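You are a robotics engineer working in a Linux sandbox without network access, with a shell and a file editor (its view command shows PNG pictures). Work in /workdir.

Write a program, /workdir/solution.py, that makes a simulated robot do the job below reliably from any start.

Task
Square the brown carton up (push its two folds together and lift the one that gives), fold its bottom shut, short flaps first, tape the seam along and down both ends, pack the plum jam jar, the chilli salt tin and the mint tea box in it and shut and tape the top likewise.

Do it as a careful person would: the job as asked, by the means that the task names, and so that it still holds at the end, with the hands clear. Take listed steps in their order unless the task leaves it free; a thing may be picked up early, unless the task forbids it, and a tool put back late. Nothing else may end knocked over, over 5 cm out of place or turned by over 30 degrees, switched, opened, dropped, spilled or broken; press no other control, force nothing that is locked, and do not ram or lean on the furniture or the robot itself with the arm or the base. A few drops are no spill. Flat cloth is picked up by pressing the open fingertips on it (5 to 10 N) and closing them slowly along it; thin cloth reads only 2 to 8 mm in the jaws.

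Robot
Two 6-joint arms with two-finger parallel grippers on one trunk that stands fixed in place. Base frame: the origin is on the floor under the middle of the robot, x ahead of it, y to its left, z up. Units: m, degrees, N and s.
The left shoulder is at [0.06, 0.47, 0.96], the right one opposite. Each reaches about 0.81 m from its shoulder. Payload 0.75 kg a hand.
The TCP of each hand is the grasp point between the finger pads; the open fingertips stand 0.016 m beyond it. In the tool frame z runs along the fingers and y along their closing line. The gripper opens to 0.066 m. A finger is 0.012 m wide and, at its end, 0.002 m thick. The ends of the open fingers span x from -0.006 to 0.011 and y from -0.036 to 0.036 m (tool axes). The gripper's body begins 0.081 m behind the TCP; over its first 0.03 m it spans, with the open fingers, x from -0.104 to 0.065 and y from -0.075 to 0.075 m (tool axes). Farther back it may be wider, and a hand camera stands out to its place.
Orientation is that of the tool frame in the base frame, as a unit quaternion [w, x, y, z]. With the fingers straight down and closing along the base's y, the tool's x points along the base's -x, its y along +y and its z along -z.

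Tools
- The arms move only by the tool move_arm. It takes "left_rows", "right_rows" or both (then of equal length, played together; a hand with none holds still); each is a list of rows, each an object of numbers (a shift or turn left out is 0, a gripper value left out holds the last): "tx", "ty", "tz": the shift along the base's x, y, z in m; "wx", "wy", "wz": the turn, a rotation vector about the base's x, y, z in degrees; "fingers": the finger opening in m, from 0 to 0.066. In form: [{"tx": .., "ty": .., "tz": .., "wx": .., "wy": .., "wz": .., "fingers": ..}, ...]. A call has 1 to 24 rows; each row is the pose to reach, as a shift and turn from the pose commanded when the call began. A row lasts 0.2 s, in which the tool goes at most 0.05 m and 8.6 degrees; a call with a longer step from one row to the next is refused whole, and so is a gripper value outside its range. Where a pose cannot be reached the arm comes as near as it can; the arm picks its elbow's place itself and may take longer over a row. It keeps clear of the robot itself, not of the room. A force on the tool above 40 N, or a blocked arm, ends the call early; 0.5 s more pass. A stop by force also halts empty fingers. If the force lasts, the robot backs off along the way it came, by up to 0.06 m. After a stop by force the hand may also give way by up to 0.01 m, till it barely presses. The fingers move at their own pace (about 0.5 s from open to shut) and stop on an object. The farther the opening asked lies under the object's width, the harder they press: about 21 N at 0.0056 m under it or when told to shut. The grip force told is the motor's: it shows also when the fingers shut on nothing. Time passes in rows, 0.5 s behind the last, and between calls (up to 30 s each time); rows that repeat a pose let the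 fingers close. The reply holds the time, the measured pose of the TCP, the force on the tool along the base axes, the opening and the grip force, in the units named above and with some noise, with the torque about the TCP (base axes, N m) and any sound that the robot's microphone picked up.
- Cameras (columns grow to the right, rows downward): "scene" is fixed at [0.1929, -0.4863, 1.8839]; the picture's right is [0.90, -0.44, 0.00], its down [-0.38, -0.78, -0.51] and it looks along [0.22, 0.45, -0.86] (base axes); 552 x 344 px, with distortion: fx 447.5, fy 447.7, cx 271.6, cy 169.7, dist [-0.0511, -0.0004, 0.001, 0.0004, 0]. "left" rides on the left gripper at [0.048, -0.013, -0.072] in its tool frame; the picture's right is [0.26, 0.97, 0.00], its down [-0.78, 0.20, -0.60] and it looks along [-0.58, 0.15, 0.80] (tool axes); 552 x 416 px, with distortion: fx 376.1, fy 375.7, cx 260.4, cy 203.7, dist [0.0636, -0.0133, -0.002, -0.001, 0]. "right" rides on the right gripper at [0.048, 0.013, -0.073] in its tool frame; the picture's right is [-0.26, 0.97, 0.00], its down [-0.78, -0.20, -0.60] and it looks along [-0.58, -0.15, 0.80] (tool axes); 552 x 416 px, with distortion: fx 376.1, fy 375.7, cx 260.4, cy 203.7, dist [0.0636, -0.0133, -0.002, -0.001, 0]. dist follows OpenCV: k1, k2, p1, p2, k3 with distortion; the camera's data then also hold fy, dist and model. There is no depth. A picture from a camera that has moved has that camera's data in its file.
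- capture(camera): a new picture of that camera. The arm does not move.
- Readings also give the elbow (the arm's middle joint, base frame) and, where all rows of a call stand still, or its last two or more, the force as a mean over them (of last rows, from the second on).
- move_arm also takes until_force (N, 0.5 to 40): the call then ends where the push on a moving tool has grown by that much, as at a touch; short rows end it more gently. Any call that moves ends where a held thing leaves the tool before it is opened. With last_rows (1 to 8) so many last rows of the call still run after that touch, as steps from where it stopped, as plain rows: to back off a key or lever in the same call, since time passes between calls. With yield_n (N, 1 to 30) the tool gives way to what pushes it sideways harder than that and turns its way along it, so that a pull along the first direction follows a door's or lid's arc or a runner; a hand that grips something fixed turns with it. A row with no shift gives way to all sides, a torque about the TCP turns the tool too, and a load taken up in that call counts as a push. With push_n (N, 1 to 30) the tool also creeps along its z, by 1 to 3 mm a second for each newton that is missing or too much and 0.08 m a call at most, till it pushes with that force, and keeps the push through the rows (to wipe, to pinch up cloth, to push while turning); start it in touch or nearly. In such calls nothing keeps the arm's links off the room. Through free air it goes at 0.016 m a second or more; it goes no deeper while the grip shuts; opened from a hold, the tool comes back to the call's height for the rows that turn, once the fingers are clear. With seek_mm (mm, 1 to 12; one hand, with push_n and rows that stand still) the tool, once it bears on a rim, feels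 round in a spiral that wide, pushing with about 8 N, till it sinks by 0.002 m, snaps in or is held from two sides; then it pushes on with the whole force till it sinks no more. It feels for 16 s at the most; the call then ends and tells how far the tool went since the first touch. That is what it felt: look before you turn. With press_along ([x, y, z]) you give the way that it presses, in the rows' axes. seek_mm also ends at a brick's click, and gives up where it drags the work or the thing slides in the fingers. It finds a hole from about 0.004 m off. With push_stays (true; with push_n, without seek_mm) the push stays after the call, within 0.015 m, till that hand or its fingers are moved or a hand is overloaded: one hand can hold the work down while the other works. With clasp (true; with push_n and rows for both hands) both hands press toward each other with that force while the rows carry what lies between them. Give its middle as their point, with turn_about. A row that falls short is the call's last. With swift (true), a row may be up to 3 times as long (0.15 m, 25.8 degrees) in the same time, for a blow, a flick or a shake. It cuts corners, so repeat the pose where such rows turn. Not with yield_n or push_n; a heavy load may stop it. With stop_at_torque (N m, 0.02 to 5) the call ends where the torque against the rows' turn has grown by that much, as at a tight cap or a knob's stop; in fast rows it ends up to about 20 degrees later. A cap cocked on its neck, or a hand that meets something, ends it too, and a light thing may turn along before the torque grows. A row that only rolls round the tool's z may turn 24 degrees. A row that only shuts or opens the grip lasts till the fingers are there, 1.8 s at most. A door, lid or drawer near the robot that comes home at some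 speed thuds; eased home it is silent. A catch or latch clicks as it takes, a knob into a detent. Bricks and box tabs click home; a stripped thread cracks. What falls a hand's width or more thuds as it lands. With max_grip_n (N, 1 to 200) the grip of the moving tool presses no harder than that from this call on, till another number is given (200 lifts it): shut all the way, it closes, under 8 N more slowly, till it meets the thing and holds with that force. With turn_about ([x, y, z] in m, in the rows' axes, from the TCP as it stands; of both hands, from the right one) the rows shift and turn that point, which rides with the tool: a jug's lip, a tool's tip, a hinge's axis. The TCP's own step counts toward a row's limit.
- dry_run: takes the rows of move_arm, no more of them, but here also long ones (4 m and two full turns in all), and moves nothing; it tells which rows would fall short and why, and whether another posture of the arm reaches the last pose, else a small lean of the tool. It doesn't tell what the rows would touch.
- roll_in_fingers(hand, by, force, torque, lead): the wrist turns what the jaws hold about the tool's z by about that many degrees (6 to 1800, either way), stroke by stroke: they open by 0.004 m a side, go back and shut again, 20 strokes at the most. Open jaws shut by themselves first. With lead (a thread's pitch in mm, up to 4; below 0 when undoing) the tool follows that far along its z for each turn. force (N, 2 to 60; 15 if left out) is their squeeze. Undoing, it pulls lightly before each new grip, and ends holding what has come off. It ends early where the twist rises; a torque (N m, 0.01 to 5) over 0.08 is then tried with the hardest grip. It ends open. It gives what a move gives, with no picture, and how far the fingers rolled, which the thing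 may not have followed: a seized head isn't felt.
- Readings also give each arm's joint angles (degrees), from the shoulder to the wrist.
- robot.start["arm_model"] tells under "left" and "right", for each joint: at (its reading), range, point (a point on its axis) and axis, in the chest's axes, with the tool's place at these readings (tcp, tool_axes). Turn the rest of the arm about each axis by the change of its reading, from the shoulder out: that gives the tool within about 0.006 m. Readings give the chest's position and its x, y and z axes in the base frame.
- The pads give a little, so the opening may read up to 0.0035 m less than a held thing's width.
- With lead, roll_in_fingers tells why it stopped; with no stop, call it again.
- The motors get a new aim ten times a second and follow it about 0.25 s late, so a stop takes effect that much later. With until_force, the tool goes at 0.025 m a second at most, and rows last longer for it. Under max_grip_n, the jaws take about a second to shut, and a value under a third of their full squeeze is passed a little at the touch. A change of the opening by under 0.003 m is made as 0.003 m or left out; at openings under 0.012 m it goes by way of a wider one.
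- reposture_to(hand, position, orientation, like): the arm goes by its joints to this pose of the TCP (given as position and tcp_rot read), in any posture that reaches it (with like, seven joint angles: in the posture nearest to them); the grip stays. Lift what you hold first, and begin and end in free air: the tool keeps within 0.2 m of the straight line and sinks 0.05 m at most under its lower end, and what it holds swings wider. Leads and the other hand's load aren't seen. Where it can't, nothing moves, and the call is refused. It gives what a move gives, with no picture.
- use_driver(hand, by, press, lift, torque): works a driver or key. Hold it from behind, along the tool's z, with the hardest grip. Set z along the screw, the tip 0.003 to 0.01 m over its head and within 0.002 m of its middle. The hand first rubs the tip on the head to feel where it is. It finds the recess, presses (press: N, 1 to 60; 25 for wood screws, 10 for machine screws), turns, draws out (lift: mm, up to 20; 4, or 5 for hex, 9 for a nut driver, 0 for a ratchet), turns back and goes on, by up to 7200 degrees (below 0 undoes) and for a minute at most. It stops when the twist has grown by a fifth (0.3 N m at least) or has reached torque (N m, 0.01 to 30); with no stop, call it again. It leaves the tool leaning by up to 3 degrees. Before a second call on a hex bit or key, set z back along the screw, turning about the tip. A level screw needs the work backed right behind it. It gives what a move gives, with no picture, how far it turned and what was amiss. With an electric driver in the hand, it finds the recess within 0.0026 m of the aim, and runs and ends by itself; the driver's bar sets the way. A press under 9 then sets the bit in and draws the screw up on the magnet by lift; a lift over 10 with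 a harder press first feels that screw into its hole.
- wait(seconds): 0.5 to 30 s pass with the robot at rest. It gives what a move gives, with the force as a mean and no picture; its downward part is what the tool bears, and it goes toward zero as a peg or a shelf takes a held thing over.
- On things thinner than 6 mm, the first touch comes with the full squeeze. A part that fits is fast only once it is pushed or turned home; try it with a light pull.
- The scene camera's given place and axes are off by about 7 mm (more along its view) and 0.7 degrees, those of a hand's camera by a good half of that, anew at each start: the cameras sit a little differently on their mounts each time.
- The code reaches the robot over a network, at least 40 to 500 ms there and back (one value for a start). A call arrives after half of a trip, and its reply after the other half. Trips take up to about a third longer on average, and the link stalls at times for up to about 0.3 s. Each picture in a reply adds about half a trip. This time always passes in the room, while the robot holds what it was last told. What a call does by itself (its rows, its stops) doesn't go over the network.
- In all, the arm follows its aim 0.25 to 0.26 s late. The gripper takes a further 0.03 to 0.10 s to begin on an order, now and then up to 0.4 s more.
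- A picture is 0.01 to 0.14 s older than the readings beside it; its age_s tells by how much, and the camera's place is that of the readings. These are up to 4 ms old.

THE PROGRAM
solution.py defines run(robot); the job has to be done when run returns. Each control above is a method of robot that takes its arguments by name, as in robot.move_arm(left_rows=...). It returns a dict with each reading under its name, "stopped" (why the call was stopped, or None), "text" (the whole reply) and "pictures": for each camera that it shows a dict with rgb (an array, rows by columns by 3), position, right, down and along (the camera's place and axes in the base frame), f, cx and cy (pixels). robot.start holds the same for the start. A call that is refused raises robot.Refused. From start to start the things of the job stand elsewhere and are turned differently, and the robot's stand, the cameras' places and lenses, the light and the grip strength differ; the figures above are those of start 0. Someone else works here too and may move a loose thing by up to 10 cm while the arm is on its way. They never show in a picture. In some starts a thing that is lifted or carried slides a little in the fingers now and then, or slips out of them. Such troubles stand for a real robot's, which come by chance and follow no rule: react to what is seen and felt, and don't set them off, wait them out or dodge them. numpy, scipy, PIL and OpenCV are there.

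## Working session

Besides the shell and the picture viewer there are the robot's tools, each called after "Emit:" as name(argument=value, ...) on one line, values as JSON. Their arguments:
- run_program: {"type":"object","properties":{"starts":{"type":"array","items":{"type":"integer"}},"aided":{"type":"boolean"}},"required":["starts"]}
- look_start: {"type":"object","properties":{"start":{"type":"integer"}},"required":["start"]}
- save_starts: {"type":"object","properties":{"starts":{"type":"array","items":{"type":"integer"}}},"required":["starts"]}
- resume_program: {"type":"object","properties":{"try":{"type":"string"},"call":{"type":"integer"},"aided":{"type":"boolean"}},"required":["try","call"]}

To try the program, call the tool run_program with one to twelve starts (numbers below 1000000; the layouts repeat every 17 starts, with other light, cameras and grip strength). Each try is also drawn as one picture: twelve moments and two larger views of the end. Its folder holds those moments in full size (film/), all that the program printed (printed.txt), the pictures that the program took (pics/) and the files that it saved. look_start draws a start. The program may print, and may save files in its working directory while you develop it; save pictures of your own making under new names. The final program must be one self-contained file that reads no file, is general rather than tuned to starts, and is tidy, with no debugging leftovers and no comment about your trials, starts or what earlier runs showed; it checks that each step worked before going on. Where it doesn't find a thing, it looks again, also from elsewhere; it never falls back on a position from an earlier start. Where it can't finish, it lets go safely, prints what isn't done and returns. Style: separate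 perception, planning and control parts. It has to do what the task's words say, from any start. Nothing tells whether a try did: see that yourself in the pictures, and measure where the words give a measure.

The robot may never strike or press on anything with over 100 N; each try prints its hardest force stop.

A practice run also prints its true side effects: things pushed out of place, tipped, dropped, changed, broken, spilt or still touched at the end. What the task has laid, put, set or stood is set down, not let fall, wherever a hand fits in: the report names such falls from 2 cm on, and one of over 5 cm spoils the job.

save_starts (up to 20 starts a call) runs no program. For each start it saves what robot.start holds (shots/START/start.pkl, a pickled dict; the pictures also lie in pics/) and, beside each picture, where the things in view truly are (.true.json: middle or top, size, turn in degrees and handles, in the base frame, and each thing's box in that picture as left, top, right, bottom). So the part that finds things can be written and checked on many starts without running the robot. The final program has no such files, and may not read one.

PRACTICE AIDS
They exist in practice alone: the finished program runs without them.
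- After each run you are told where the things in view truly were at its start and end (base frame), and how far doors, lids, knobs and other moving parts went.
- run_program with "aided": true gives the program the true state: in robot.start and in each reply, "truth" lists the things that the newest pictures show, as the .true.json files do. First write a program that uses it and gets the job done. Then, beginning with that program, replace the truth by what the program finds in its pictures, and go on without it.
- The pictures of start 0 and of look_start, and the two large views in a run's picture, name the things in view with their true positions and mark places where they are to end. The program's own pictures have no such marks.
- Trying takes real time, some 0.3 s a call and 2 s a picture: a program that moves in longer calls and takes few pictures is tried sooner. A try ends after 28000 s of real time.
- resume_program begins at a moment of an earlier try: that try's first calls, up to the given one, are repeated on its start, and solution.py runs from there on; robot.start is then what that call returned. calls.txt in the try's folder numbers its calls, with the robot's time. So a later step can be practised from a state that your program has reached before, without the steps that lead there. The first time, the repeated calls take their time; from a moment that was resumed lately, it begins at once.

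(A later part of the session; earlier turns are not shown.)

View /workdir/runs/097_start283/film.png

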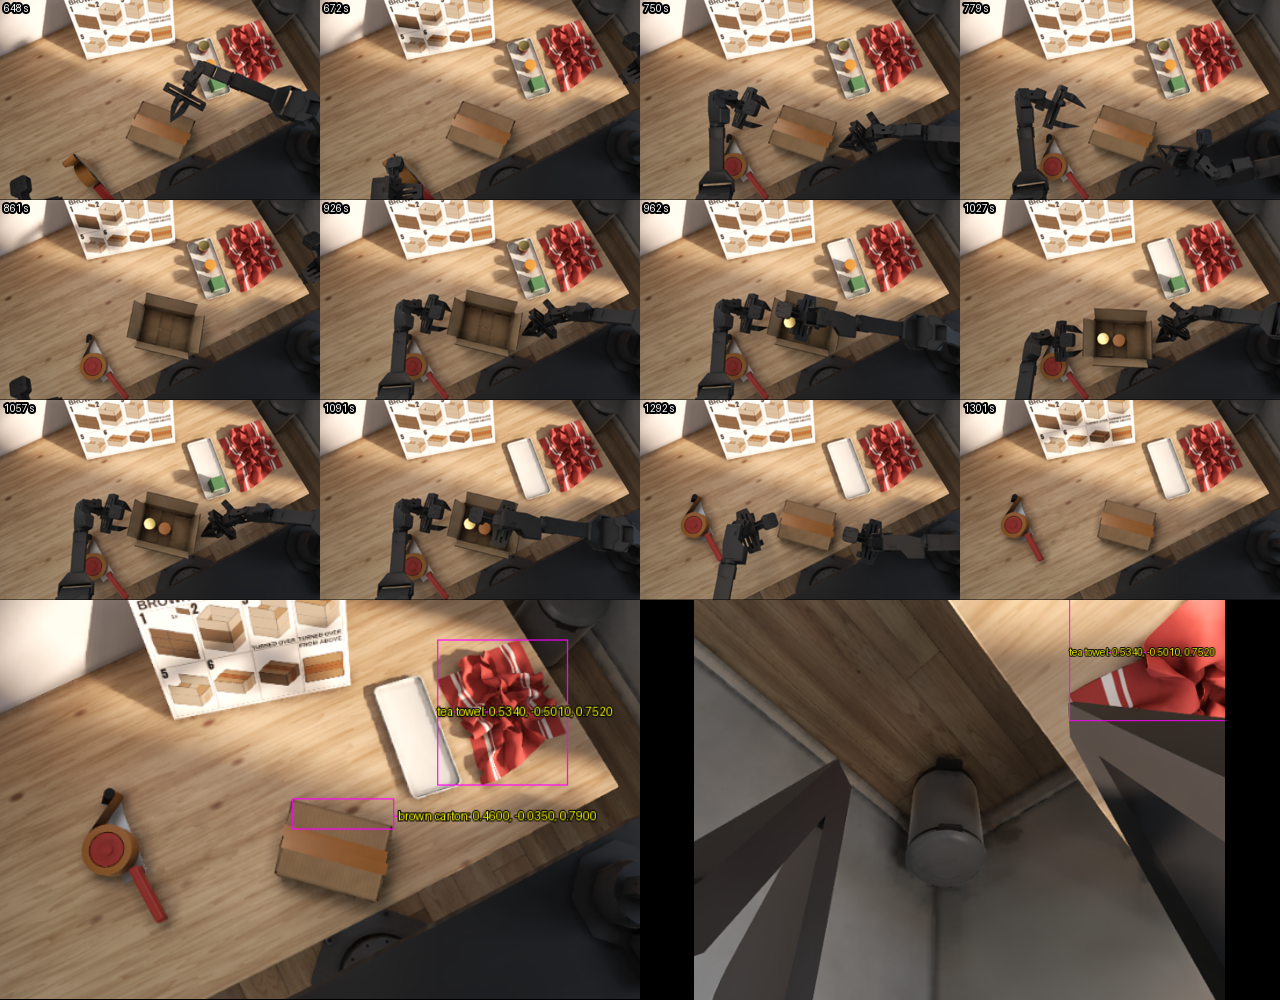

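```bash
cd /workdir; cp -r src tmp/src_097; sed -n 327,540p src/f_job.py
```

```text
        raise Trouble("the left fingertips find no hold on the flat carton's lower layer")

    def square_up(self):
        arms = self.arms
        self.see_carton(())
        if self.carton.attitude == "flat":
            self.lay_out()
            self.approach_carton(lambda flat: raised({LEFT: pinning(flat, 0.018, 0), RIGHT: hooking(flat, 2)}, 0.06))
            flat = self.carton
            require(abs(flat.centre[0] - SQUARING_X) < 0.025 and abs(flat.yaw) < 10, "the flat carton has been moved")
            self.feel_table(flat)
            self.pin(flat)
            arms.move(RIGHT, hooking(flat, 2), speed=0.004, push=hook_push(flat, 0))
            flat = replace(flat, centre=flat.centre - arms.lack(RIGHT)[1] * Y)
            self.expect(opened(flat, 90))
            for start, end in zip((2, 8, 15, 30, 60), (8, 15, 30, 60, 90)):
                arms.move(RIGHT, *(hooking(flat, angle) for angle in np.linspace(start, end, 4)),
                          speed=0.007, push=hook_push(flat, end))
            arms.move(RIGHT, *(hooking(flat, angle) for angle in np.linspace(90, 135, 8)), speed=0.01, push=vec(0, 1, -3))
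            arms.wait(13)
            arms.shift({LEFT: 0.005 * Z})
            arms.move(LEFT, pinning(flat, 0.016, 0.012), pinning(flat, 0.03, 0.08), speed=0.012)
            arms.move(RIGHT, *(hooking(flat, angle) for angle in np.linspace(135, 78, 8)), speed=0.012)
            arms.shift({RIGHT: vec(0, -0.02, 0.04)})
            self.see_carton()
        require(self.carton.attitude == "lying" and abs(self.carton.shear) < 12, "the carton has not opened square")

    def stand_up(self):
        arms = self.arms
        self.see_carton()
        if self.carton.attitude == "lying":
            self.approach_carton(lambda carton: pinching(carton, 0, 0.05, 0.04))
            arms.follow([pinching(self.carton, 0, 0.05)], speed=0.015)
            arms.grip(SIDE, 0.0, max_grip_n=200)
            steps, stood = standing_up(self.carton)
            self.expect(stood)
            arms.follow(steps, speed=0.025)
            arms.follow([pinching(stood, 90, 0.0)], speed=0.008)
            arms.grip(SIDE, 0.04)
            arms.follow([pinching_from_above(stood, 0.04), raised(pinching_from_above(stood, 0.04), 0.04)])
            self.see_carton()
        require(self.carton.attitude == "bottom up", "the carton does not stand")
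        self.bring_to_work()

    def bring_to_work(self):
        """Carries the standing carton by its upright flaps to the work place."""
        arms = self.arms
        self.approach_carton(lambda carton: raised(pinching_from_above(carton, 0.04), 0.04))
        arms.follow([pinching_from_above(self.carton, 0.04)], speed=0.015)
        arms.grip(SIDE, 0.0, max_grip_n=200)
        steps = spinning(self.carton)
        self.expect(moved_to(self.carton, WORK, 1, self.carton.centre[2]))
        arms.follow(steps, speed=0.02)
        arms.grip(SIDE, 0.04)
        arms.shift(both(lambda hand: 0.04 * Z))
        self.see_carton()
        require(self.carton.attitude == "bottom up", "the carton has fallen over")

    def centre_carton(self):
        """Takes the standing carton to its work place between the fingertips, if it is not near enough."""
        arms = self.arms
        require(self.carton.attitude in PLACES, "the carton has fallen over")
        if not strayed(self.carton):
            return
        if self.carton.attitude == "bottom up" and max(self.carton.upper) < 25:
            return self.bring_to_work()
        self.approach_carton(lambda carton: raised(holding_ends(carton, 0.035), 0.03))
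        carton, place = self.carton, PLACES[self.carton.attitude]
        arms.follow([holding_ends(carton, 0.012)], speed=0.02)
        arms.settle(LEFT, RIGHT)
        self.expect(moved_to(carton, place, 1, carton.centre[2]))
        for share, lift in ((0, 0), (0, 0.008), (0.25, 0.008), (0.5, 0.008), (0.75, 0.008), (1, 0.008), (1, 0)):
            moved = moved_to(carton, place, share, carton.centre[2] + lift)
            arms.follow([holding_ends(moved, 0)], speed=0.008, turn=4,
                        push=both(lambda hand: moved.axes @ Y * -7 * SIDE[hand]))
        arms.follow([holding_ends(self.carton, 0.012)], speed=0.005)
        arms.follow([raised(holding_ends(self.carton, 0.035), 0.03)])
        self.see_carton()
        require(not strayed(self.carton), "the carton is not at its work place")

    # ---- Folding ----

    def fold_short_bottom(self):
        """Folds the short flaps so far in that they spring back to about level."""
        arms = self.arms
        self.approach_carton(lambda carton: raised(overfolding(carton, 0, 0.025), 0.04))
        carton = self.carton
        arms.follow([overfolding(carton, 0, 0.014)])
        self.cartons = [replace(carton, upper=(88, 88, 0, 0), play=(40, 40, 8, 8))]
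        arms.follow([overfolding(carton, angle) for angle in np.linspace(0, 170, 12)], speed=0.02)
        arms.wait(6)
        arms.follow([overfolding(carton, angle) for angle in np.linspace(170, 70, 6)], speed=0.02)
        arms.follow([raised(overfolding(carton, 50), 0.07)])
        self.see_carton()
        require(min(self.carton.upper[:2]) > 65, "the short flaps do not stay down")

    def shut_bottom(self):
        """The right hand props the empty carton, low on the outer flap, while the left one folds the inner."""
        arms = self.arms
        if max(self.carton.upper[2:]) < 25 and min(self.carton.upper[:2]) < 65:
            self.fold_short_bottom()

        def hover(carton):
            return {LEFT: before_long(carton, LEFT), RIGHT: propping(carton, 0, 0.024)}

        self.approach_carton(lambda carton: raised(hover(carton), 0.04))
        carton = self.carton
        arms.follow([hover(carton)])
        arms.settle(LEFT, RIGHT)
        self.cartons = [replace(carton, upper=(90, 90, 45, 45), play=(0, 0, 48, 48))]
        for inner, outer, prop in ((15, 3, 2.7), (30, 7, 3.4), (45, 11, 4.2), (60, 12, 4), (75, 10, 2)):
            inner = max(inner, rest_angle(carton, LEFT))
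            arms.follow([{LEFT: folding_long(carton, LEFT, inner), RIGHT: propping(carton, outer)}], speed=0.01,
                        push={LEFT: flap_push(carton, LEFT, inner), RIGHT: carton.axes @ X * -prop})
        arms.follow([{LEFT: folding_long(carton, LEFT, 90, 0.055), RIGHT: propping(carton, 4, 0.012)}], speed=0.008,
                    push={LEFT: -13 * Z})
        self.fold_outer(carton)

    def shut_top(self):
        """The right hand holds the short flaps down till the inner long flap covers them."""
        arms = self.arms
        straddle = max(self.carton.upper[2:]) < 25
        if straddle:
            self.tuck_short_top()
        carton = self.carton
        self.travel({LEFT: shifted(before_long(carton, LEFT), 0.03 * Z)})
        arms.move(LEFT, before_long(carton, LEFT))
        arms.settle(LEFT)
        arms.move(LEFT, *(folding_long(carton, LEFT, angle, np.interp(angle, [30, 60], [0.06, 0.04]))
                          for angle in np.linspace(rest_angle(carton, LEFT), 72, 9)), speed=0.012, push=-2 * Z)
        self.cartons = [replace(carton, upper=(90, 90, 50, carton.upper[OUTER]), play=(0, 0, 48, 48))]
        if straddle:
            arms.shift({RIGHT: carton.axes @ vec(0.012, -0.004, 0.04)}, speed=0.012)
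            arms.move(RIGHT, shifted(arms.goal(RIGHT), carton.axes @ vec(0.04, -0.04, 0.075))._replace(opening=0.0))
        arms.move(LEFT, *(folding_long(carton, LEFT, angle, 0.052) for angle in (80, 90)), speed=0.012, push=-10 * Z)
        self.travel({RIGHT: shifted(before_long(carton, RIGHT), 0.05 * Z)})
        self.fold_outer(carton)

    def tuck_short_top(self):
        arms = self.arms

        def hover(carton):
            return tucking(carton, min(*carton.upper[:2], 40), 0.02)

        self.approach_carton(lambda carton: raised(hover(carton), 0.045))
        carton = self.carton
        arms.follow([hover(carton)])
        arms.settle(LEFT, RIGHT)
        self.cartons = [replace(carton, upper=(60, 60, *carton.upper[2:]), play=(48, 48, 8, 8))]
        arms.follow([tucking(carton, angle) for angle in np.linspace(min(*carton.upper[:2], 40), 104, 10)],
                    speed=0.012, push=both(lambda hand: -2 * Z))
        arms.follow([{LEFT: tucking(carton, 104, radius=0.04, along=-0.005)[LEFT], RIGHT: straddling(carton, 0.004)}],
                    speed=0.008, push={LEFT: -6 * Z, RIGHT: -3 * Z})
        arms.move(RIGHT, straddling(carton, 0.014), speed=0.005, push=-9 * Z)
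        arms.shift({LEFT: carton.axes @ vec(0, 0.03, 0.03)})
        arms.shift({LEFT: carton.axes @ vec(0, 0.04, 0.07)})

    def fold_outer(self, carton):
        """The left fingers pin the carton while the right ones fold the outer flap and take over both long flaps."""
        arms = self.arms
        arms.move(RIGHT, before_long(carton, RIGHT))
        for angle in np.linspace(rest_angle(carton, RIGHT), 68, 5)[1:]:
            arms.move(RIGHT, folding_long(carton, RIGHT, angle), speed=0.012, push=flap_push(carton, RIGHT, angle))
            require(np.linalg.norm(arms.lack(RIGHT)) < 0.024, "the outer flap does not give")
        arms.move(RIGHT, barring(carton, height=0.018), speed=0.008, push=carton.axes @ vec(-4, 0, -7))
        arms.move(RIGHT, barring(carton), speed=0.008, push=-13 * Z)
        arms.shift({LEFT: 0.012 * Z})
        arms.shift({LEFT: carton.axes @ vec(-0.06, 0.03, 0.08)})
        self.press_bar(carton)
        self.see_carton((LEFT,), (LEFT,))

    def press_bar(self, carton):
        self.arms.move(RIGHT, barring(carton), speed=0.008, push=-17 * Z)
        require(abs(self.arms.lack(RIGHT)[2]) < 0.012, "the long flaps do not go down")
        self.cartons = [replace(carton, upper=SHUT, play=(0, 0, 0, 0))]

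    # ---- Taping ----

    def roll(self, stations, ahead=0.0, down=0.0, across=0.0, speed=0.006, turn=4):
        """Takes the roller through (along, height, lean) stations, pushing ahead and down with so many newtons."""
        self.arms.move(LEFT, *(rolling(self.hold, self.carton, *station, across) for station in stations),
                       push=self.carton.axes @ vec(0, ahead, -down), speed=speed, turn=turn)
        require(self.arms.width(LEFT) > 0.016, "the tape gun has left the hand")

    def roller(self, hand=None):
        """Where the roller is over the top: across the seam, along it and above it."""
        hand = hand or self.arms.pose(LEFT)
        return (hand.p + hand.R @ self.hold.roller - self.carton.on_top(0, 0)) @ self.carton.axes

    def correct_roller(self, error):
        """Takes the roller to be farther across, along and up by that much than was thought."""
        shift = self.arms.goal(LEFT).R.T @ self.carton.axes @ error
        self.set_hold(self.hold._replace(roller=self.hold.roller + shift))

    def see_roller(self):
        """Finds the seam, and the roller as it presses on the top, with the right camera. Tells whether it did."""
        view, (across, along, _) = self.eyes.view(RIGHT, [RIGHT]), self.roller()
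        roller, share = find_roller(view, self.carton.on_top(across, along, ROLLER), self.arms.pose(LEFT).R @ self.hold.axes)
        seen, sure = find_seam(view, self.carton)
        if min(share - 0.15, sure) < SURE:
            return False
        self.correct_roller(((roller - seen.centre) @ seen.axes[:, 0] - self.roller(self.arms.goal(LEFT))[0]) * X)
        return True

    def aim_roller(self):
        """Sets the roller down lightly beside the seam, to feel and see how the gun hangs."""
        self.travel({LEFT: rolling(self.hold, self.carton, -0.075, 0.05, 0, -0.057)})
        self.roll([(-0.07, 0.024, 0)], across=-0.057, speed=0.012)
        self.roll([(-0.067, ROLLER, 0)], 0, 5.5, -0.057)
        for along, across in ((-0.063, -0.057), (-0.059, -0.067), (-0.055, -0.078), (-0.06, -0.048)):
            self.correct_roller((self.roller()[2] - ROLLER) * -Z)
            self.roll([(along, ROLLER, 0)], 0, 5.5, across)
            if self.see_roller():
                return
```

```bash
cd /workdir; cat src/d_planning2.py; awk 'length>125 {print FILENAME": "FNR": "length}' src/*.py
```

```text
def both(value_of):
    return {hand: value_of(hand) for hand in SIDE}


def raised(step, height):
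    return {hand: shifted(pose, height * Z) for hand, pose in step.items()}


def overlooking(hand, target):
    """A pose from which a hand's camera sees what lies round a point."""
    way = (target - shoulder(hand)) * (1, 1, 0)
    pitch = np.interp(np.linalg.norm(way), [0.28, 0.45], [28, -5])
    return reachable(hand, looking(hand, target, rz(heading(way)) @ ry(pitch) @ DOWN, 0.33))


# ---- Squaring the carton up ----

def opened(flat, angle):
    """The carton that the flat one becomes when its near fold is lifted by that angle."""
    return Carton(flat.point(0, 0.075 - HALF_SHORT * cosd(angle), 0.002 + HALF_SHORT * sind(angle)), flat.yaw,
                  "lying", 90 - angle)


def drag_stroke(flat, place):
    """Poses of the flat carton in a stroke that takes it to its place, or as near as the hands can turn it."""
    turn = wrap(place.yaw - flat.yaw)
    end = place.centre - np.interp(abs(turn), [46, 60], [0, 0.07]) * X
    return [Flat(flat.centre + (end - flat.centre) * share, flat.yaw + np.clip(turn, -46, 46) * share)
            for share in np.linspace(0, 1, 7)]


def dragging(stroke):
    """Both hands' fingertips on the flat carton along a stroke."""
    middle = (stroke[0].yaw + stroke[-1].yaw) / 2
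    return [both(lambda hand: at_tip(flat.point(*rz(-middle) @ Y * 0.1 * SIDE[hand]) + 0.011 * Z,
                                     rx(-8 * SIDE[hand]) @ DOWN)) for flat in stroke]


def squaring_place(flat, gun, things):
    """Where the flat carton has room to be squared, and whether the gun would be in its way."""
    least = max(thing.centre[1] for thing in things) + 0.31
    gun_points = np.concatenate(GUN_PARTS) @ gun.axes.T + gun.centre
    most = min(0.07, gun_points[:, 1].min() - 0.26)
    place = Flat(vec(SQUARING_X, max(least, min(most, flat.centre[1])), TABLE), 0)
    first = drag_stroke(flat, place)
    boxes = [box for pose in (*first[1:], *drag_stroke(first[-1], place), opened(place, 135)) for box in pose.boxes()]
    return place, clearance([gun_points], boxes) < 0.012


def pinning(flat, short, height):
    """Left fingertips so far short of the upper layer's edge, beneath which the lower layer stands out a little."""
    return at_tip(flat.point(-0.1195 - short, 0.085, height), flat.axes @ ry(-42) @ frame(-Z, Y))


def hooking(flat, angle):
    """Right hand with its lower finger under the near fold, which it has lifted by that angle."""
    tilt = np.interp(angle, [45, 100], [18, 45])
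    fold = vec(-0.04, -0.03, 0.007) + rx(-angle) @ vec(0, -0.152, 0) - 0.002 * sind(angle) * Y
    under = rx(min(tilt - 5, 90 - angle)) @ Z * np.interp(angle, [30, 80], [0.0105, 0.02])
    return at_tip(flat.point(*(fold - under)), flat.axes @ rx(tilt) @ DOWN, 0.05, -1)


def hook_push(flat, angle):
    """Force that pushes the two folds together and keeps the finger under the near one."""
    return flat.axes @ vec(-0.3, 1, -0.6 * min(angle / 60, 1)) * np.interp(angle, [8, 30, 60], [5.9, 3.5, 2.3])


# ---- Standing it up and turning it over ----

def pinching(carton, tipped, opening, back=0.0):
    """Both hands at the short bottom flaps of a carton that is tipped so far from lying towards bottom up."""
    def pose(hand):
        R = carton.axes @ ry(tipped - (53 if hand == LEFT else 58)) @ DOWN
        return Pose(carton.point(*ry(tipped) @ vec(-0.1095, HALF_LONG * SIDE[hand], 0)) - back * R[:, 2], R, opening)

    return both(pose)


def pinching_from_above(carton, opening):
    return {hand: pose._replace(R=carton.axes @ ry(-10 * SIDE[hand]) @ DOWN)
            for hand, pose in pinching(carton, 90, opening).items()}


def moved_to(carton, place, share, height):
    """The carton so far on its way to a place, with its middle at that height."""
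    centre = carton.centre + (place.centre - carton.centre) * share
    return replace(carton, centre=vec(*centre[:2], height), yaw=carton.yaw + wrap(place.yaw - carton.yaw) * share)


def standing_up(carton):
    """Steps that lift the lying carton, tip it and set it down bottom up, and the carton as it then stands."""
    lifted = replace(carton, centre=vec(0.45, min(carton.centre[1], 0.04), 0.885))
    stood = Carton(vec(0.345, 0, MIDDLE_HEIGHT["bottom up"]), 0, "bottom up", carton.shear)
    steps = [pinching(replace(carton, centre=carton.centre + 0.03 * Z), 0, 0.0)]
    steps += [pinching(moved_to(lifted, stood, share, 0.885 + 0.007 * sind(180 * share)), 90 * share, 0.0)
              for share in np.linspace(0, 1, 10)]
    return steps, stood


def spinning(carton):
    """Steps that carry the standing carton by its flaps to the work place."""
    low = MIDDLE_HEIGHT["bottom up"] - 0.001
    way = [(share, low + 0.011) for share in np.linspace(0, 1, 7)] + [(1, low)]
    return [pinching_from_above(moved_to(carton, WORK, *point), 0.0) for point in way]


def holding_ends(carton, gap):
    """The hands so far from the carton's end walls: the open left one guides it, the shut right one carries it."""
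    def pose(hand, R, opening):
        return at_tip(carton.point(0, SIDE[hand] * (0.111 + gap), 0.014), carton.axes @ R @ DOWN, opening)

    return {LEFT: pose(LEFT, rx(-45) @ rz(-90), OPEN), RIGHT: pose(RIGHT, ry(35) @ rx(39), 0.0)}


def strayed(carton):
    """Whether the standing carton is too far from its work place for the hands to reach all round it."""
    place = PLACES[carton.attitude]
    return np.linalg.norm((carton.centre - place.centre)[:2]) > 0.028 or abs(wrap(carton.yaw - place.yaw)) > 9


def clasping(middle, yaw, turned, slope, gap):
    """The hands on the end walls: the open left one turns the carton, the right one's tips are the pivot."""
    axes, up = rz(yaw), ry(-turned) @ Z
    fingers = -(cosd(slope) * Y + sind(slope) * up)
    left = axes @ frame(fingers, np.cross(fingers, ry(-turned) @ X))
    right = axes @ frame(cosd(48) * Y - sind(48) * ry(-18) @ Z, ry(-18) @ Z) @ rz(-90)
    return {LEFT: at_tip(middle + axes @ Y * (0.109 + gap + 0.004 * abs(sind(slope))), left, OPEN),
            RIGHT: at_tip(middle - axes @ Y * (0.111 + gap), right)}


def turning_over(carton):
    """(middle, yaw, turned, slope) at each stage of turning the clasped carton over and setting it down."""
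    here, there, end = carton.centre * (1, 1, 0), vec(0.365, 0.03, 0), PACKING.centre * (1, 1, 0)
    stages = [(here + 0.85 * Z, carton.yaw, 0, 30), (here + 0.862 * Z, carton.yaw, 0, 28), (there + 0.875 * Z, -28, 0, 10)]
    stages += [(there + height * Z, -28, turned, slope) for turned, slope, height in (
        (20, 5, 0.915), (45, 0, 0.92), (70, 0, 0.92), (90, 0, 0.92), (112, 0, 0.915), (135, 0, 0.905), (160, -3, 0.885),
        (180, -6, 0.85))]
    return stages + [(end + 0.825 * Z, PACKING.yaw, 180, -17), (end + 0.805 * Z, PACKING.yaw, 180, -22)]


# ---- Folding flaps ----

SHORT_FLAP, LONG_FLAP = {LEFT: FAR, RIGHT: NEAR}, {LEFT: INNER, RIGHT: OUTER}


def overfolding(carton, angle, off=0.002):
    """Both hands on the short flaps of the empty carton, which they can fold far past level."""
    radius, lean = np.interp(angle, [110, 150], [0.05, 0.035]), np.interp(angle, [0, 90, 120, 170], [25, 18, 14, 0])
    return both(lambda hand: at_tip(carton.flap_point(SHORT_FLAP[hand], angle, radius, off, 0.008),
                                    carton.axes @ rx(-SIDE[hand] * lean) @ ry(-6) @ DOWN))


def spreading(carton, walls, angle):
    """Both hands on the inner faces of two opposite flaps."""
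    if walls is SHORT_FLAP:
        turns, radius, off = {LEFT: ry(-10), RIGHT: ry(0)}, 0.055, -0.004
    else:
        turns, radius, off = {LEFT: ry(-18) @ rx(-5), RIGHT: rx(20) @ ry(8)}, 0.06, -0.007
    return both(lambda hand: at_tip(carton.flap_point(walls[hand], angle, radius, off), carton.axes @ turns[hand] @ DOWN))


def tucking(carton, angle, off=0.002, radius=0.052, along=0.012):
    """Both hands on the short flaps of the full carton: the left one shut, the right one with its nearer finger."""
    return {LEFT: at_tip(carton.flap_point(FAR, angle, radius, off + 0.002, along), carton.axes @ rx(-42) @ rz(-90) @ DOWN),
            RIGHT: at_tip(carton.flap_point(NEAR, angle, radius, off, along), carton.axes @ rx(10) @ ry(3) @ DOWN, OPEN, -1)}


def straddling(carton, depth):
    """The open right hand with a finger on each short flap."""
    return at_tip(carton.point(0.026, 0.046, SHORT_CREASE - depth), carton.axes @ rx(10) @ ry(3) @ DOWN, OPEN, 1)


def folding_long(carton, hand, angle, radius=0.06, off=0.005):
    """A hand on its long flap, so far along it that the two hands pass each other at the seam."""
    share = np.clip(angle / 60, 0, 1)
    turn = rx(-14) @ ry(-34) if hand == LEFT else rx(14 - 14 * share) @ rz(-8 - 4 * share) @ ry(40 + 15 * share)
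    along = 0.028 if hand == LEFT else -0.012
    return at_tip(carton.flap_point(LONG_FLAP[hand], angle, radius, off, along), carton.axes @ turn @ DOWN)


def propping(carton, angle, off=0.005):
    """The right fingertips low on the outer flap, in line with the left ones."""
    pose = folding_long(carton, RIGHT, max(angle, rest_angle(carton, RIGHT)), 0.04, off)
    return shifted(pose, carton.axes @ Y * 0.035)


def rest_angle(carton, hand):
    return min(carton.upper[LONG_FLAP[hand]], 40)


def before_long(carton, hand):
    return folding_long(carton, hand, rest_angle(carton, hand), 0.063, 0.024)


def flap_push(carton, hand, angle):
    """Force that holds a long flap at that angle."""
    return carton.axes @ vec(SIDE[hand] * cosd(angle), 0, -sind(angle)) * (2.2 + 0.085 * angle)


def barring(carton, along=-0.012, height=0.0, across=-0.023):
    """The right fingers laid across the seam, which holds both long flaps down."""
    R = carton.axes @ rz(-6) @ ry(62) @ DOWN
    return at_tip(carton.on_top(across, along, height) + 0.003 * R[:, 0], R)


# ---- The tape gun ----

WALL = HALF_LONG + 0.002 + ROLLER               # from the carton's middle to the roller on an end wall


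def gun_hover(grasp):
    return shifted(grasp, 0.11 * Z + 0.035 * unit(grasp.R[:, 0] * (1, 1, 0)))


def gun_grasp(gun):
    """The left hand round the gun's handle, askew as far as its last joint demands and leant as the deck allows."""
    for skew, lean in product(sorted(range(-24, 25, 2), key=abs), (25, 20, 15, 10, 5)):
        grasp = Pose(gun.point(-0.199, 0.033, -0.0025), rz(gun.yaw + skew) @ ry(-lean) @ DOWN @ rz(180), 0.05)
        way = np.array([postures(LEFT, reachable(LEFT, pose))[0]
                        for pose in (grasp, gun_hover(grasp), shifted(grasp, 0.2 * Z))])
        if (np.abs(way[:, 5]).max() < 164 and np.ptp(way[:, 5]) < 90
                and clearance(arm_parts(LEFT, way[0], grasp.opening), ROOM[1:]) > 0.012):
            return grasp
    raise OutOfReach("the left hand cannot take the tape gun")


def handy(gun, others):
    """Whether the left hand can take the gun as it lies."""
    with suppress(OutOfReach):
        q = postures(LEFT, reachable(LEFT, gun_grasp(gun)))[0]
        return gun.lie == "on its plate" and clearance(arm_parts(LEFT, q, 0.05), others) > 0.008
    return False


def in_the_way(gun):
    """Whether the gun lies where the carton and the hands need room."""
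    return min(box_distance(WORK.centre[None], box)[0] for box in gun.boxes()) < 0.24


def gun_load(hold, weight=4.0):
    return Load(weight, vec(0.05, 0, 0.06), hold.roller, [hold.roller + part @ hold.axes.T for part in GUN_PARTS])


def roomiest(poses, lift, others):
    """Of some poses for the left hand, the one with most room from which it can also rise so far."""
    def room(pose):
        with suppress(OutOfReach):
            low, high = (postures(LEFT, reachable(LEFT, shifted(pose, height * Z)))[0] for height in (0, lift))
            if min(joint_margin(low), joint_margin(high)) > 3 and np.abs(high - low).max() < 90:
                return min(clearance(arm_parts(LEFT, low, pose.opening), ROOM[1:] + others), 0.025)
        return 0

    best = max(poses, key=room)
    if room(best) < 0.01:
        raise OutOfReach("the left hand cannot get at the fallen tape gun")
    return best


def poking(point, turn=0, lean=20, roll=0):
    """The left fingertips at a point, leant away from the shoulder."""
    return at_tip(point, rz(heading(point - shoulder(LEFT)) + turn) @ ry(-lean) @ rz(roll) @ DOWN, 0.02)


def ways_to_poke(point):
    return [poking(point, *option) for option in product((0, -30, 30, -60, 60), (20, 35, 50), (0, 90, -90))]


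def gun_toppling(gun, others):
    """Poses in which the left fingertips, pressing on the roll, tip the gun over: onto its plate, if there is room."""
    foot = gun.point(*GUN_ROLL) * (1, 1, 0) + TABLE * Z

    def room(way):
        landing = foot + 0.09 * way + 0.03 * Z
        return min(0.06, landing[0] - 0.24, *(box_distance(landing[None], box)[0] for box in others))

    way = max((-gun.axes[:, 2], gun.axes[:, 2]), key=room)
    arc = [foot + (0.024 - 0.014 * cosd(turn) + 0.107 * sind(turn)) * way + (0.107 * cosd(turn) + 0.014 * sind(turn)) * Z
           for turn in (0, 15, 30, 45)]
    start = roomiest(ways_to_poke(arc[0]), 0.08, others)
    return [shifted(start, point - arc[0]) for point in arc]


def gun_dragging(gun, others):
    """Poses that take the left fingertips from the top of the fallen gun's roll to the open table."""
    top = gun.point(*GUN_ROLL) * (1, 1, 0) + (GUN_HEIGHT + 0.029) * Z
    start = roomiest(ways_to_poke(top), 0.05, others)
    past_carton = [vec(0.55, 0.28, top[2])] if top[0] > 0.47 and top[1] < 0.25 else []
    return [start, *(at_tip(point, start.R, 0.02) for point in past_carton), poking(vec(*OPEN_TABLE, top[2]))]


def dangling_grasp(gun, others):
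    """The left hand round the end of the fallen gun's handle."""
    place = vec(*gun.point(-0.262, 0.0335, 0)[:2], GUN_HEIGHT - 0.004)
    return roomiest([Pose(place, rz(gun.yaw) @ ry(lean) @ rz(turn) @ DOWN, 0.046)
                     for lean, turn in product((0, 15, -15), (0, 180))], 0.3, others)


def laying_out(turn):
    """Poses that lay the dangling gun out, with its nose dragging behind the hand."""
    def pose(back, height, lean):
        return Pose(GUN_LAID.point(-0.262 + back, 0.0335, height), GUN_LAID.axes @ ry(-lean) @ rz(turn) @ DOWN, 0.0)

    arc = [pose(0.33 * (sind(84) - sind(angle)), 0.275 * cosd(angle) - 0.032, np.interp(angle, [30, 84], [35, 0]))
           for angle in np.linspace(0, 84, 9)]
    return [pose(0.36, 0.3, 0), pose(0.36, 0.28, 35), pose(0.36, 0.252, 35), *arc]


DANGLING = Load(4.0, 0.12 * Z, TIP * Z, [box_outline(vec(-0.04, -0.075, 0.1), vec(0.04, 0.075, 0.275), 0.014)])


def rolling(hold, carton, along, height, lean, across=0.0):
    """Left hand with the roller so far along the seam and above the top, and the gun leant ahead so far."""
    R = carton.axes @ rx(-lean) @ np.column_stack([-Z, -Y, -X]) @ hold.axes.T
    return Pose(carton.on_top(across, along, height) - R @ hold.roller, R, 0.0)


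def inspecting(hand, carton):
    """A pose from which a hand's camera sees its end wall of the shut carton, and the top."""
    side = SIDE[hand]
    R = carton.axes @ (rz(-55) if hand == LEFT else rz(90)) @ ry(-10) @ DOWN
    return reachable(hand, looking(hand, carton.point(0, side * 0.09, 0.03), R, 0.24))


# ---- Packing ----

Grasp = namedtuple("Grasp", "thing pose")       # the thing's yaw is that of the hand
Slot = namedtuple("Slot", "along floor tilt")
SLOTS = (Slot(-0.062, 0.748, -3), Slot(0.002, 0.7445, 12), Slot(0.066, 0.748, 25))
GRIP_DEPTH = 0.01                               # of the tool's centre point under a thing's top


def share_slots(things):
    """The farther off a thing stands, the more the hand leans to reach it, and the farther is its slot."""
    order = sorted(things, key=lambda thing: np.linalg.norm(thing.centre - shoulder(RIGHT)))
    return {thing.item: slot for thing, slot in zip(order, SLOTS)}


def thing_grasp(thing, tilt, others):
    """The right hand round a thing's top, turned so that the fingers miss its neighbours."""
    def pose(yaw):
        return reachable(RIGHT, Pose(thing.centre - GRIP_DEPTH * Z, rz(yaw) @ ry(-tilt) @ DOWN, OPEN))

    def merit(yaw):
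        room = clearance(arm_parts(RIGHT, postures(RIGHT, pose(yaw))[0], OPEN)[:-2], ROOM[1:] + others)
        return min(room, 0.012) - abs(yaw - 10) * 1e-5

    yaw = max(wrap(thing.yaw, 90) + vec(-90, 0, 90) if thing.item.square else range(-60, 91, 15), key=merit)
    return Grasp(replace(thing, yaw=yaw), pose(yaw))


def setting(grasp, place):
    """The pose in which the hand stands the grasped thing at a place."""
    turn = rz(place.yaw - grasp.thing.yaw)
    return Pose(place.centre + turn @ (grasp.pose.p - grasp.thing.centre), turn @ grasp.pose.R, 0.0)


def drawn_back(pose, height):
    """The hand raised, and backed the way it leans, so that its camera sees what it was at."""
    return shifted(pose, height * (Z - 0.8 * pose.R[:, 2] * (1, 1, 0)))


def thing_load(thing, grasp):
    box, = thing.boxes()
    outline = box.centre + box_outline(-box.half, box.half, 0.014) @ box.axes.T
    return Load(1.0, 0.02 * Z, TIP * Z, [(outline - grasp.p) @ grasp.R])


def in_slot(carton, item, slot):
    return Standing(vec(*carton.point(0, slot.along, 0)[:2], slot.floor + item.height), carton.yaw + 90, item)
src/c_perception.py: 290: 128
src/c_perception2.py: 101: 130
src/c_perception2.py: 158: 127
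src/c_perception2.py: 160: 126
src/c_perception2.py: 208: 127
src/c_perception2.py: 267: 127
src/f_job.py: 697: 127
```

```bash
cd /workdir; sed -n 284,292p src/c_perception.py; echo ------; cat src/c_perception2.py
```

```text
                row += edge_scores(view, maps, edges, shifts)
    scores *= weights
    found = []
    for _ in range(keep):
        turn, shift = np.unravel_index(scores.argmax(), scores.shape)
        found.append(nudged(thing, (*shifts[shift, :2], turns[turn])))
        scores[np.ix_(np.abs(wrap(turns - turns[turn])) < 13, np.linalg.norm(shifts - shifts[shift], axis=1) < 2.5 * step)] = -9
    return found

------


def beside_plate(points):
    """Which points on the flipped gun its side plate leaves to be seen from above."""
    return (points[:, 0] < -0.184) | (points[:, 1] > 0.077)


def gun_looks(lie):
    """The gun's edges, and spots on its red parts, that are to be seen from above."""
    def plate(z, corners):
        return [((*start, z), (*end, z), STEP) for start, end in zip(corners, corners[1:])]

    lengths = np.linspace(-0.28, -0.18, 6)
    segments = [((-0.288, y, z), (-0.172, y, z), STEP) for y in (0.023, 0.044) for z in (0.0155, -0.0155)]
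    if lie == "on its roll":
        segments += circle_segments(GUN_ROLL + 0.024 * Z, 0.0535, STEP, 20) + plate(-0.029, GUN_PLATE[:2])
        segments += [((x, 0.024, -0.013), (x, 0.024, 0.013), STEP) for x in (-0.294, -0.166)]
        segments += [((x, 0.004, z), (0.012, 0.004, 0.024), STEP) for x, z in ((0.012, -0.024), (-0.05, 0.024))]
        return line_edges(segments, BOLD), np.array([vec(x, 0.023, z) for x in lengths for z in (-0.006, 0.006)])
    rim = GUN_ROLL + 0.024 * Z
    segments += (circle_segments(rim, 0.0535, STEP, 20) + circle_segments(rim, 0.0363, DARK_LINE, 20)
                 + circle_segments(0.024 * Z, 0.0125, STEP, 6))
    segments += [((x, 0.026, 0.014), (x, 0.041, 0.014), STEP) for x in (-0.294, -0.167)]
    edges = line_edges(segments, BOLD)
    spots = np.array([vec(x, 0.0335, 0.015) for x in lengths] + [rim + rz(turn) @ X * 0.024 for turn in range(0, 360, 60)])
    if lie == "flipped":
        edges = joined(picked(edges, beside_plate(edges.points)), line_edges(plate(0.029, GUN_PLATE), BOLD))
        spots = spots[beside_plate(spots)]
    return edges, spots


GUN_LOOKS = {lie: gun_looks(lie) for lie in GUN_LIES}
GUN_RED = (0.65, -0.13)


def gun_shape(gun):
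    roll, handle, _ = gun.boxes()
    hiding = [handle._replace(half=handle.half - 0.001)]
    if gun.lie == "on its roll":
        hiding += [Box(roll.centre, gun.axes @ rz(turn), vec(0.046, 0.025, 0.023)) for turn in (0, 60, 120)]
    return placed(GUN_LOOKS[gun.lie][0], gun.centre, gun.axes), hiding


LID_SPOTS = np.array([rz(turn) @ X * 0.018 for turn in range(0, 360, 30)])


def top_shape(thing):
    """Rim of the top of a thing to pack."""
    half = thing.item.half
    sides = [(rz(turn) @ vec(half, -half, 0), rz(turn) @ vec(half, half, 0), STEP) for turn in range(0, 360, 90)]
    rim = line_edges(sides if thing.item.square else circle_segments(0 * Z, half, STEP), BOLD)
    return placed(rim, thing.centre, thing.axes), ()


def panel_edges(faces, ticks):
    """Sides and end of a panel whose half sizes are one, on some of its faces."""
    def spread(count):
        return (np.arange(count) + 0.5) * 2 / count - 1

    rows = [(vec(side, up, face), Y, STEP, FAINT) for face in faces for side in (-1, 1) for up in spread(6)]
    rows += [(vec(along, 1, face), X, STEP, FAINT) for face in faces for along in spread(ticks)]
    return Edges(*map(np.array, zip(*rows)))


WALL_EDGES, FLAP_EDGES = panel_edges((-1,), 12), panel_edges((-1, 1), 12)


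def panel_shape(box, edges):
    return placed(edges._replace(points=edges.points * box.half), box.centre, box.axes)


def carton_edges(boxes):
    return joined(*(panel_shape(box, WALL_EDGES if index < 4 else FLAP_EDGES) for index, box in enumerate(boxes)))


SHUT_POINTS = carton_edges(Carton(0 * Z, 0, "upright", upper=SHUT).panels()).points
BESIDE_TAPE = (np.abs(SHUT_POINTS[:, 0]) > 0.028) | (SHUT_POINTS[:, 2] < 0)
TAPE_EDGES = line_edges([((x, -0.1, 0.0005), (x, 0.1, 0.0005), STEP) for x in (-HALF_TAPE, HALF_TAPE)], FAINT)


def carton_shape(carton):
    boxes = carton.panels()
    edges = carton_edges(boxes)
    if carton.taped:
        edges = joined(picked(edges, BESIDE_TAPE), placed(TAPE_EDGES, carton.on_top(0, 0), carton.axes))
    return edges, boxes


def shifts_within(radius, step):
    grid = table_grid((-radius, -radius), (radius, radius), step)
    return grid[np.linalg.norm(grid, axis=1) <= radius + 1e-6]


def best_fit(fits):
    return max(fits, key=lambda fit: fit[1])


def search_near(views, shape, thing, radius, turn, keep):
    """The few likeliest poses within that many metres and degrees of where a thing was."""
    step = float(np.clip(radius / 8, 0.004, 0.008))
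    return search(views, shape, thing, shifts_within(radius, step), np.linspace(-turn, turn, 2 * round(turn / 4) + 1), step, keep)


def track(find, views, guesses):
    """A thing near one of its likely places; or, if the views speak clearly more for that, farther off."""
    def likeliest(fits):
        return max(enumerate(fits), key=lambda pair: pair[1][1] + 0.05 * (pair[0] == 0))[1]

    if not views:
        return guesses[0], 0.0
    near = likeliest(find(views, guess, NEARBY) for guess in guesses)
    if near[1] > CERTAIN:
        return near
    far = likeliest(find(views, guess, ANYWHERE) for guess in guesses)
    return likeliest([near, far, find(views, far[0], NEARBY)])


def likeness(views, tint, spots, places):
    """How well the views show a tint at all of some spots round each of many places, from 0 to 1."""
    total, count = 0, 1e-3
    for view in views:
        points = places[:, None] + spots
        red, green = np.moveaxis(view.tints(points) - tint, -1, 0)
        seen = view.sees(points.reshape(-1, 3)).reshape(red.shape)
        total += (seen * np.exp(-((red - 0.3 * green) / (0.11 + 0.8 * tint[0] ** 2)) ** 2 - (green / 0.4) ** 2)).sum(1)
        count += seen.sum(1)
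    return total / np.maximum(count, len(spots) / 2)


def find_gun(views, gun, radius, turn):
    """The tape gun, by its red parts and its edges, within that many metres and degrees of where it was."""
    def redness(gun, shifts):
        return likeness(views, GUN_RED, GUN_LOOKS[gun.lie][1] @ gun.axes.T, gun.centre + shifts) ** 2

    step = float(np.clip(radius / 8, 0.004, 0.008))
    shifts, turns = shifts_within(radius, step), np.arange(-turn, turn + 1, 4.0)
    guesses = search(views, gun_shape, gun, shifts, turns, step, 3,
                     np.array([redness(nudged(gun, (0, 0, angle)), shifts) for angle in turns]))
    fits = [fit_pose(views, gun_shape, guess, (14, 10, 6, 4)) for guess in guesses]
    return best_fit((found, min(share, redness(found, np.zeros((1, 3)))[0] * 2)) for found, share in fits)


def find_standing(views, thing, radius, others):
    """A thing to pack, by its rim and the tints of its kind: within so many metres of where it was, and not another."""
    def alike(places):
        tinted = [likeness(views, item.tint, LID_SPOTS, places) for item in ITEMS if item.square == thing.item.square]
        free = [np.linalg.norm((places - other.centre)[:, :2], axis=1) > 0.035 for other in others]
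        return np.minimum(np.max(tinted, 0) + 0.08, 1) * np.all(free, 0)

    def fitted(guess):
        found, share = fit_pose(views, top_shape, guess, (14, 10, 6, 4))
        total, count = support(views, *top_shape(found), found.centre)
        return found, (share + min(total / max(count, 24), 1)) / 2 * alike(found.centre[None])[0] ** 0.3

    step = 0.004 if radius < 0.15 else 0.006
    shifts = shifts_within(radius, step)
    turns = np.arange(-45, 45, 7.5) if thing.item.square else np.zeros(1)
    found, share = best_fit(map(fitted, search(views, top_shape, thing, shifts, turns, step, 4, alike(thing.centre + shifts))))
    spots = found.centre + LID_SPOTS
    warmth = np.concatenate([view.tints(spots[view.sees(spots)]).sum(1) for view in views if view.sees(spots).any()] or [[0]])
    return replace(found, warmth=np.median(warmth)), share


def bent(carton, values):
    """The carton nudged by three values, sheared by the fourth, and with its upper flaps turned by the rest."""
    shear = carton.shear + values[3]
    rise = HALF_SHORT * (cosd(shear) - cosd(carton.shear)) * (carton.attitude == "lying")
    moved = nudged(carton, values)
    return replace(moved, centre=moved.centre + rise * Z, shear=shear, upper=tuple(carton.upper + values[4:]))


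def scan_flaps(views, carton):
    """The carton with each upper flap at the angle, within its play, that the views bear out best."""
    def score(option):
        boxes = option.panels()
        return support(views, panel_shape(boxes[4 + wall], FLAP_EDGES), boxes, option.centre)[0]

    for wall in (INNER, OUTER, FAR, NEAR):
        turns = sorted(np.arange(-carton.play[wall], carton.play[wall] + 1, 4.0), key=abs)
        carton = max((bent(carton, np.eye(8)[4 + wall] * turn) for turn in turns), key=score)
    return carton


def fit_carton(views, carton):
    """The squared carton moved and bent onto its edges in the views, and how well they bear it out."""
    def fitted(guess, play, reaches):
        spread = vec(0.01, 0.01, 4, 6, *np.clip(play, 0.5, 5))
        return bent(guess, fit_edges(views, lambda values: carton_shape(bent(guess, values)), spread, reaches)[0])

    carton = fitted(scan_flaps(views, fitted(carton, np.zeros(4), (12, 10, 7, 5))), carton.play, (10, 8, 6, 4))
    total, count = support(views, *carton_shape(carton), carton.centre)
    return carton, total / max(count, 100)


def find_carton(views, carton, radius):
    """The carton within that many metres of where it was, and how sure that is. Farther off, it may be bent too."""
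    far = radius > NEARBY
    turn, keep = (40, 4) if far else (8, 2)
    if carton.attitude == "flat":
        guesses = search_near(views, flat_shape, carton, radius, turn, keep)
        return best_fit(fit_pose(views, flat_shape, guess, (12, 8, 6, 4)) for guess in guesses)
    guesses = search_near(views, carton_shape, carton, radius, turn, keep)
    for shear in vec(-22, 0, 22) - carton.shear:
        if far and abs(shear) > 8 and carton.attitude != "upright" and not carton.taped:
            guesses += search_near(views, carton_shape, bent(carton, np.eye(8)[3] * shear), radius, turn, 1)
    fits = [fit_carton(views, guess) for guess in guesses]
    if far and best_fit(fits)[1] < SURE + 0.03 and any(carton.play):
        fits += [fit_carton(views, replace(guess, play=np.where(carton.play, 48, 0))) for guess in (carton, best_fit(fits)[0])]
    return best_fit(fits)


def find_roller(view, roller, axes):
    """The roller, by the leading half of its black end, level with where it is thought to be; and how sure that is."""
    rim = np.array([rz(turn) @ X for turn in range(-170, 11, 12)]) @ axes.T
    light = view.log.mean(2)
    for radius, step, width in ((0.03, 0.002, 0.0022), (0.004, 0.0005, 0.001)):
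        places = roller + shifts_within(radius, step)
        inner, outer = (view.camera.project(places[:, None] - 0.026 * axes[:, 2] + rim * (0.011 + side * width))
                        for side in (-1, 1))
        seen = sample(light, inner) > 1
        scores = (np.clip((sample(light, outer) - sample(light, inner)) / 0.7, 0, 1) * seen).mean(1)
        roller = places[scores.argmax()]
    return roller, scores.max()


def find_seam(view, carton):
    """The shut carton, moved onto its seam, its inner edge and any tape in a close view; and how sure that is."""
    def lines(turn, across):
        line = np.outer(np.arange(-0.09, 0.09, 0.004), rz(turn) @ Y) + vec(across, -0.02, 0)
        sideways = np.add.outer(shifts, (-0.0012, 0, 0.0012))[..., None, None] * X
        pixels = view.camera.project(carton.on_top(0, 0) + (line + sideways) @ carton.axes.T)
        return np.moveaxis(sample(view.log, pixels), 1, 0), sample(view.free, pixels).min(1) > 0.99

    def tape_edge(turn, side):
        (before, on, after), _ = lines(turn, side * HALF_TAPE)
        warmer = side * (before - after) @ vec(1, 0, -1)
        return (np.clip(warmer / 0.25, 0, 1) * (np.minimum(before, after).max(-1) > on.max(-1) - 0.3)
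                * (np.minimum(before, after) @ vec(1, 0, -1) > 0.2)).sum(1)

    shifts, fits = np.arange(-0.02, 0.02, 0.0003), []
    for turn in np.arange(-6, 6.1, 0.5):
        (before, on, after), _ = lines(turn, 0)
        scores = np.clip((np.minimum(before, after) - on).mean(-1) / 0.3, 0, 1).sum(1)
        (before, _, after), seen = lines(turn, -HALF_SHORT + 0.0005)
        scores += 0.6 * (np.clip(np.linalg.norm(after - before, axis=-1) / 0.25, 0, 1) * seen).sum(1)
        if carton.taped:
            scores += 0.6 * (tape_edge(turn, -1) + tape_edge(turn, 1))
        middle = carton.point(*vec(shifts[scores.argmax()], -0.02, 0) + rz(turn) @ Y * 0.02)
        fits.append((replace(carton, centre=middle, yaw=carton.yaw + turn), scores.max() / 12))
    return best_fit(fits)


def find_bare(views, carton):
    """How many spots in each part of the tape's path have the colour of the card beside it, in all views of them."""
    wall, depths = HALF_LONG + BOARD / 2, (0.018, 0.03, 0.042)
    parts = {"near end": [(-wall, -depth) for depth in depths], "far end": [(wall, -depth) for depth in depths],
             "near half": [(-along, 0) for along in np.arange(0.01, 0.1, 0.02)],
             "far half": [(along, 0) for along in np.arange(0.01, 0.1, 0.02)]}
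    body = Box(carton.centre, carton.axes, vec(HALF_SHORT, HALF_LONG, LONG_CREASE))

    def unlike(view, points):
        colours = sample(view.log, view.camera.project(points)).reshape(2, 2, 2, 3).mean(2)
        change = colours[:, 0] - colours[:, 1]
        return (np.linalg.norm(np.diff(change), axis=1) + 0.2 * np.abs(change.mean(1))).min()

    def bare(spot):
        points = np.array([carton.on_top(side * across, *spot) for side in (-1, 1) for across in (0.008, 0.014, 0.036, 0.042)])
        return max((unlike(view, points) for view in views if view.sees(points, [body]).all()), default=1) < 0.032

    return {part: sum(map(bare, spots)) for part, spots in parts.items()}


class Eyes:
    """Takes pictures and knows the errors of the cameras."""

    def __init__(self, robot, arms):
        self.robot, self.arms = robot, arms
        self.fixed = [SCENE]            # the fixed cameras with a useful view of the table
        self.errors = {name: np.zeros(len(spread)) for name, spread in ERROR_SPREAD.items()}

    def view(self, name, hiding=SIDE):
        picture = self.robot.capture(camera=name)["pictures"][name]
        parts = [part for hand in hiding for part in self.arms.parts(hand)]
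        return View(name, picture, None if name == SCENE else self.arms.read(name), self.errors[name], parts)

    def views(self, hands):
        return [self.view(name) for name in (*self.fixed, *hands)]
```

```bash
cd /workdir; ls -t tmp/*.py | head -8; cat tmp/g1.py; cat dev/mk.sh; cat dev/ed.py
```

```text
tmp/g3.py
tmp/g2.py
tmp/g1.py
tmp/t_rec2.py
tmp/e1.py
tmp/k.py
tmp/v1.py
tmp/t_hold.py
exec(open('dev/lib.py').read())
ims=[]
for run,idx in (('096_start283',[(0,),(2,3),(14,15),(16,17),(22,23),(28,29),(73,74)]),('089_start266',[(80,),(81,82)]),('090_start273',[(84,),(85,86)])):
    L=load(run)
    for ii in idx:
        g=next(L[i]['T']['red tape gun'] for i in range(ii[0],ii[0]+5) if 'red tape gun' in L[i]['T'])
        views=[lview(L[i]) for i in ii]; t=time.time()
        f,s=find_gun(views,Gun(vec(*g['centre'])+vec(.05,-.06,0),0).lying('on its roll'),0.3,180)
        print(run,ii,[L[i]['camera'] for i in ii],round(s,2),((f.middle-g['centre'])@rz(g['yaw'])*1000).round(),round(f.yaw-g['yaw']))
        if ii in((16,17),(2,3),(85,86)):
            e,b=gun_shape(f); ims+=[cv2.resize(draw(w,e,b),(552,416)) for w in views]
save(ims[:6],2,.9)
#!/bin/bash
# mk.sh final | mk.sh dev [extra python text]
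cd /workdir; cat src/[a-f]_*.py > solution.py
if [ "$1" = dev ]; then cat dev/harness.py >> solution.py; echo "$2" >> solution.py; fi
python -c "compile(open('solution.py').read(),'s','exec')"
def sub(path, a, b, count=1):
    s=open(path).read(); assert a in s, (path, a[:60]); open(path,'w').write(s.replace(a,b,count))
def cut(path, a, b, new):
    s=open(path).read(); i=s.index(a); j=s.index(b,i); open(path,'w').write(s[:i]+new+s[j:])
A,B,C1,C,D1,D,E_,F=['/workdir/src/'+n+'.py' for n in 'a_geometry b_models c_perception c_perception2 d_planning d_planning2 e_control f_job'.split()]
H='/workdir/dev/harness.py'
```

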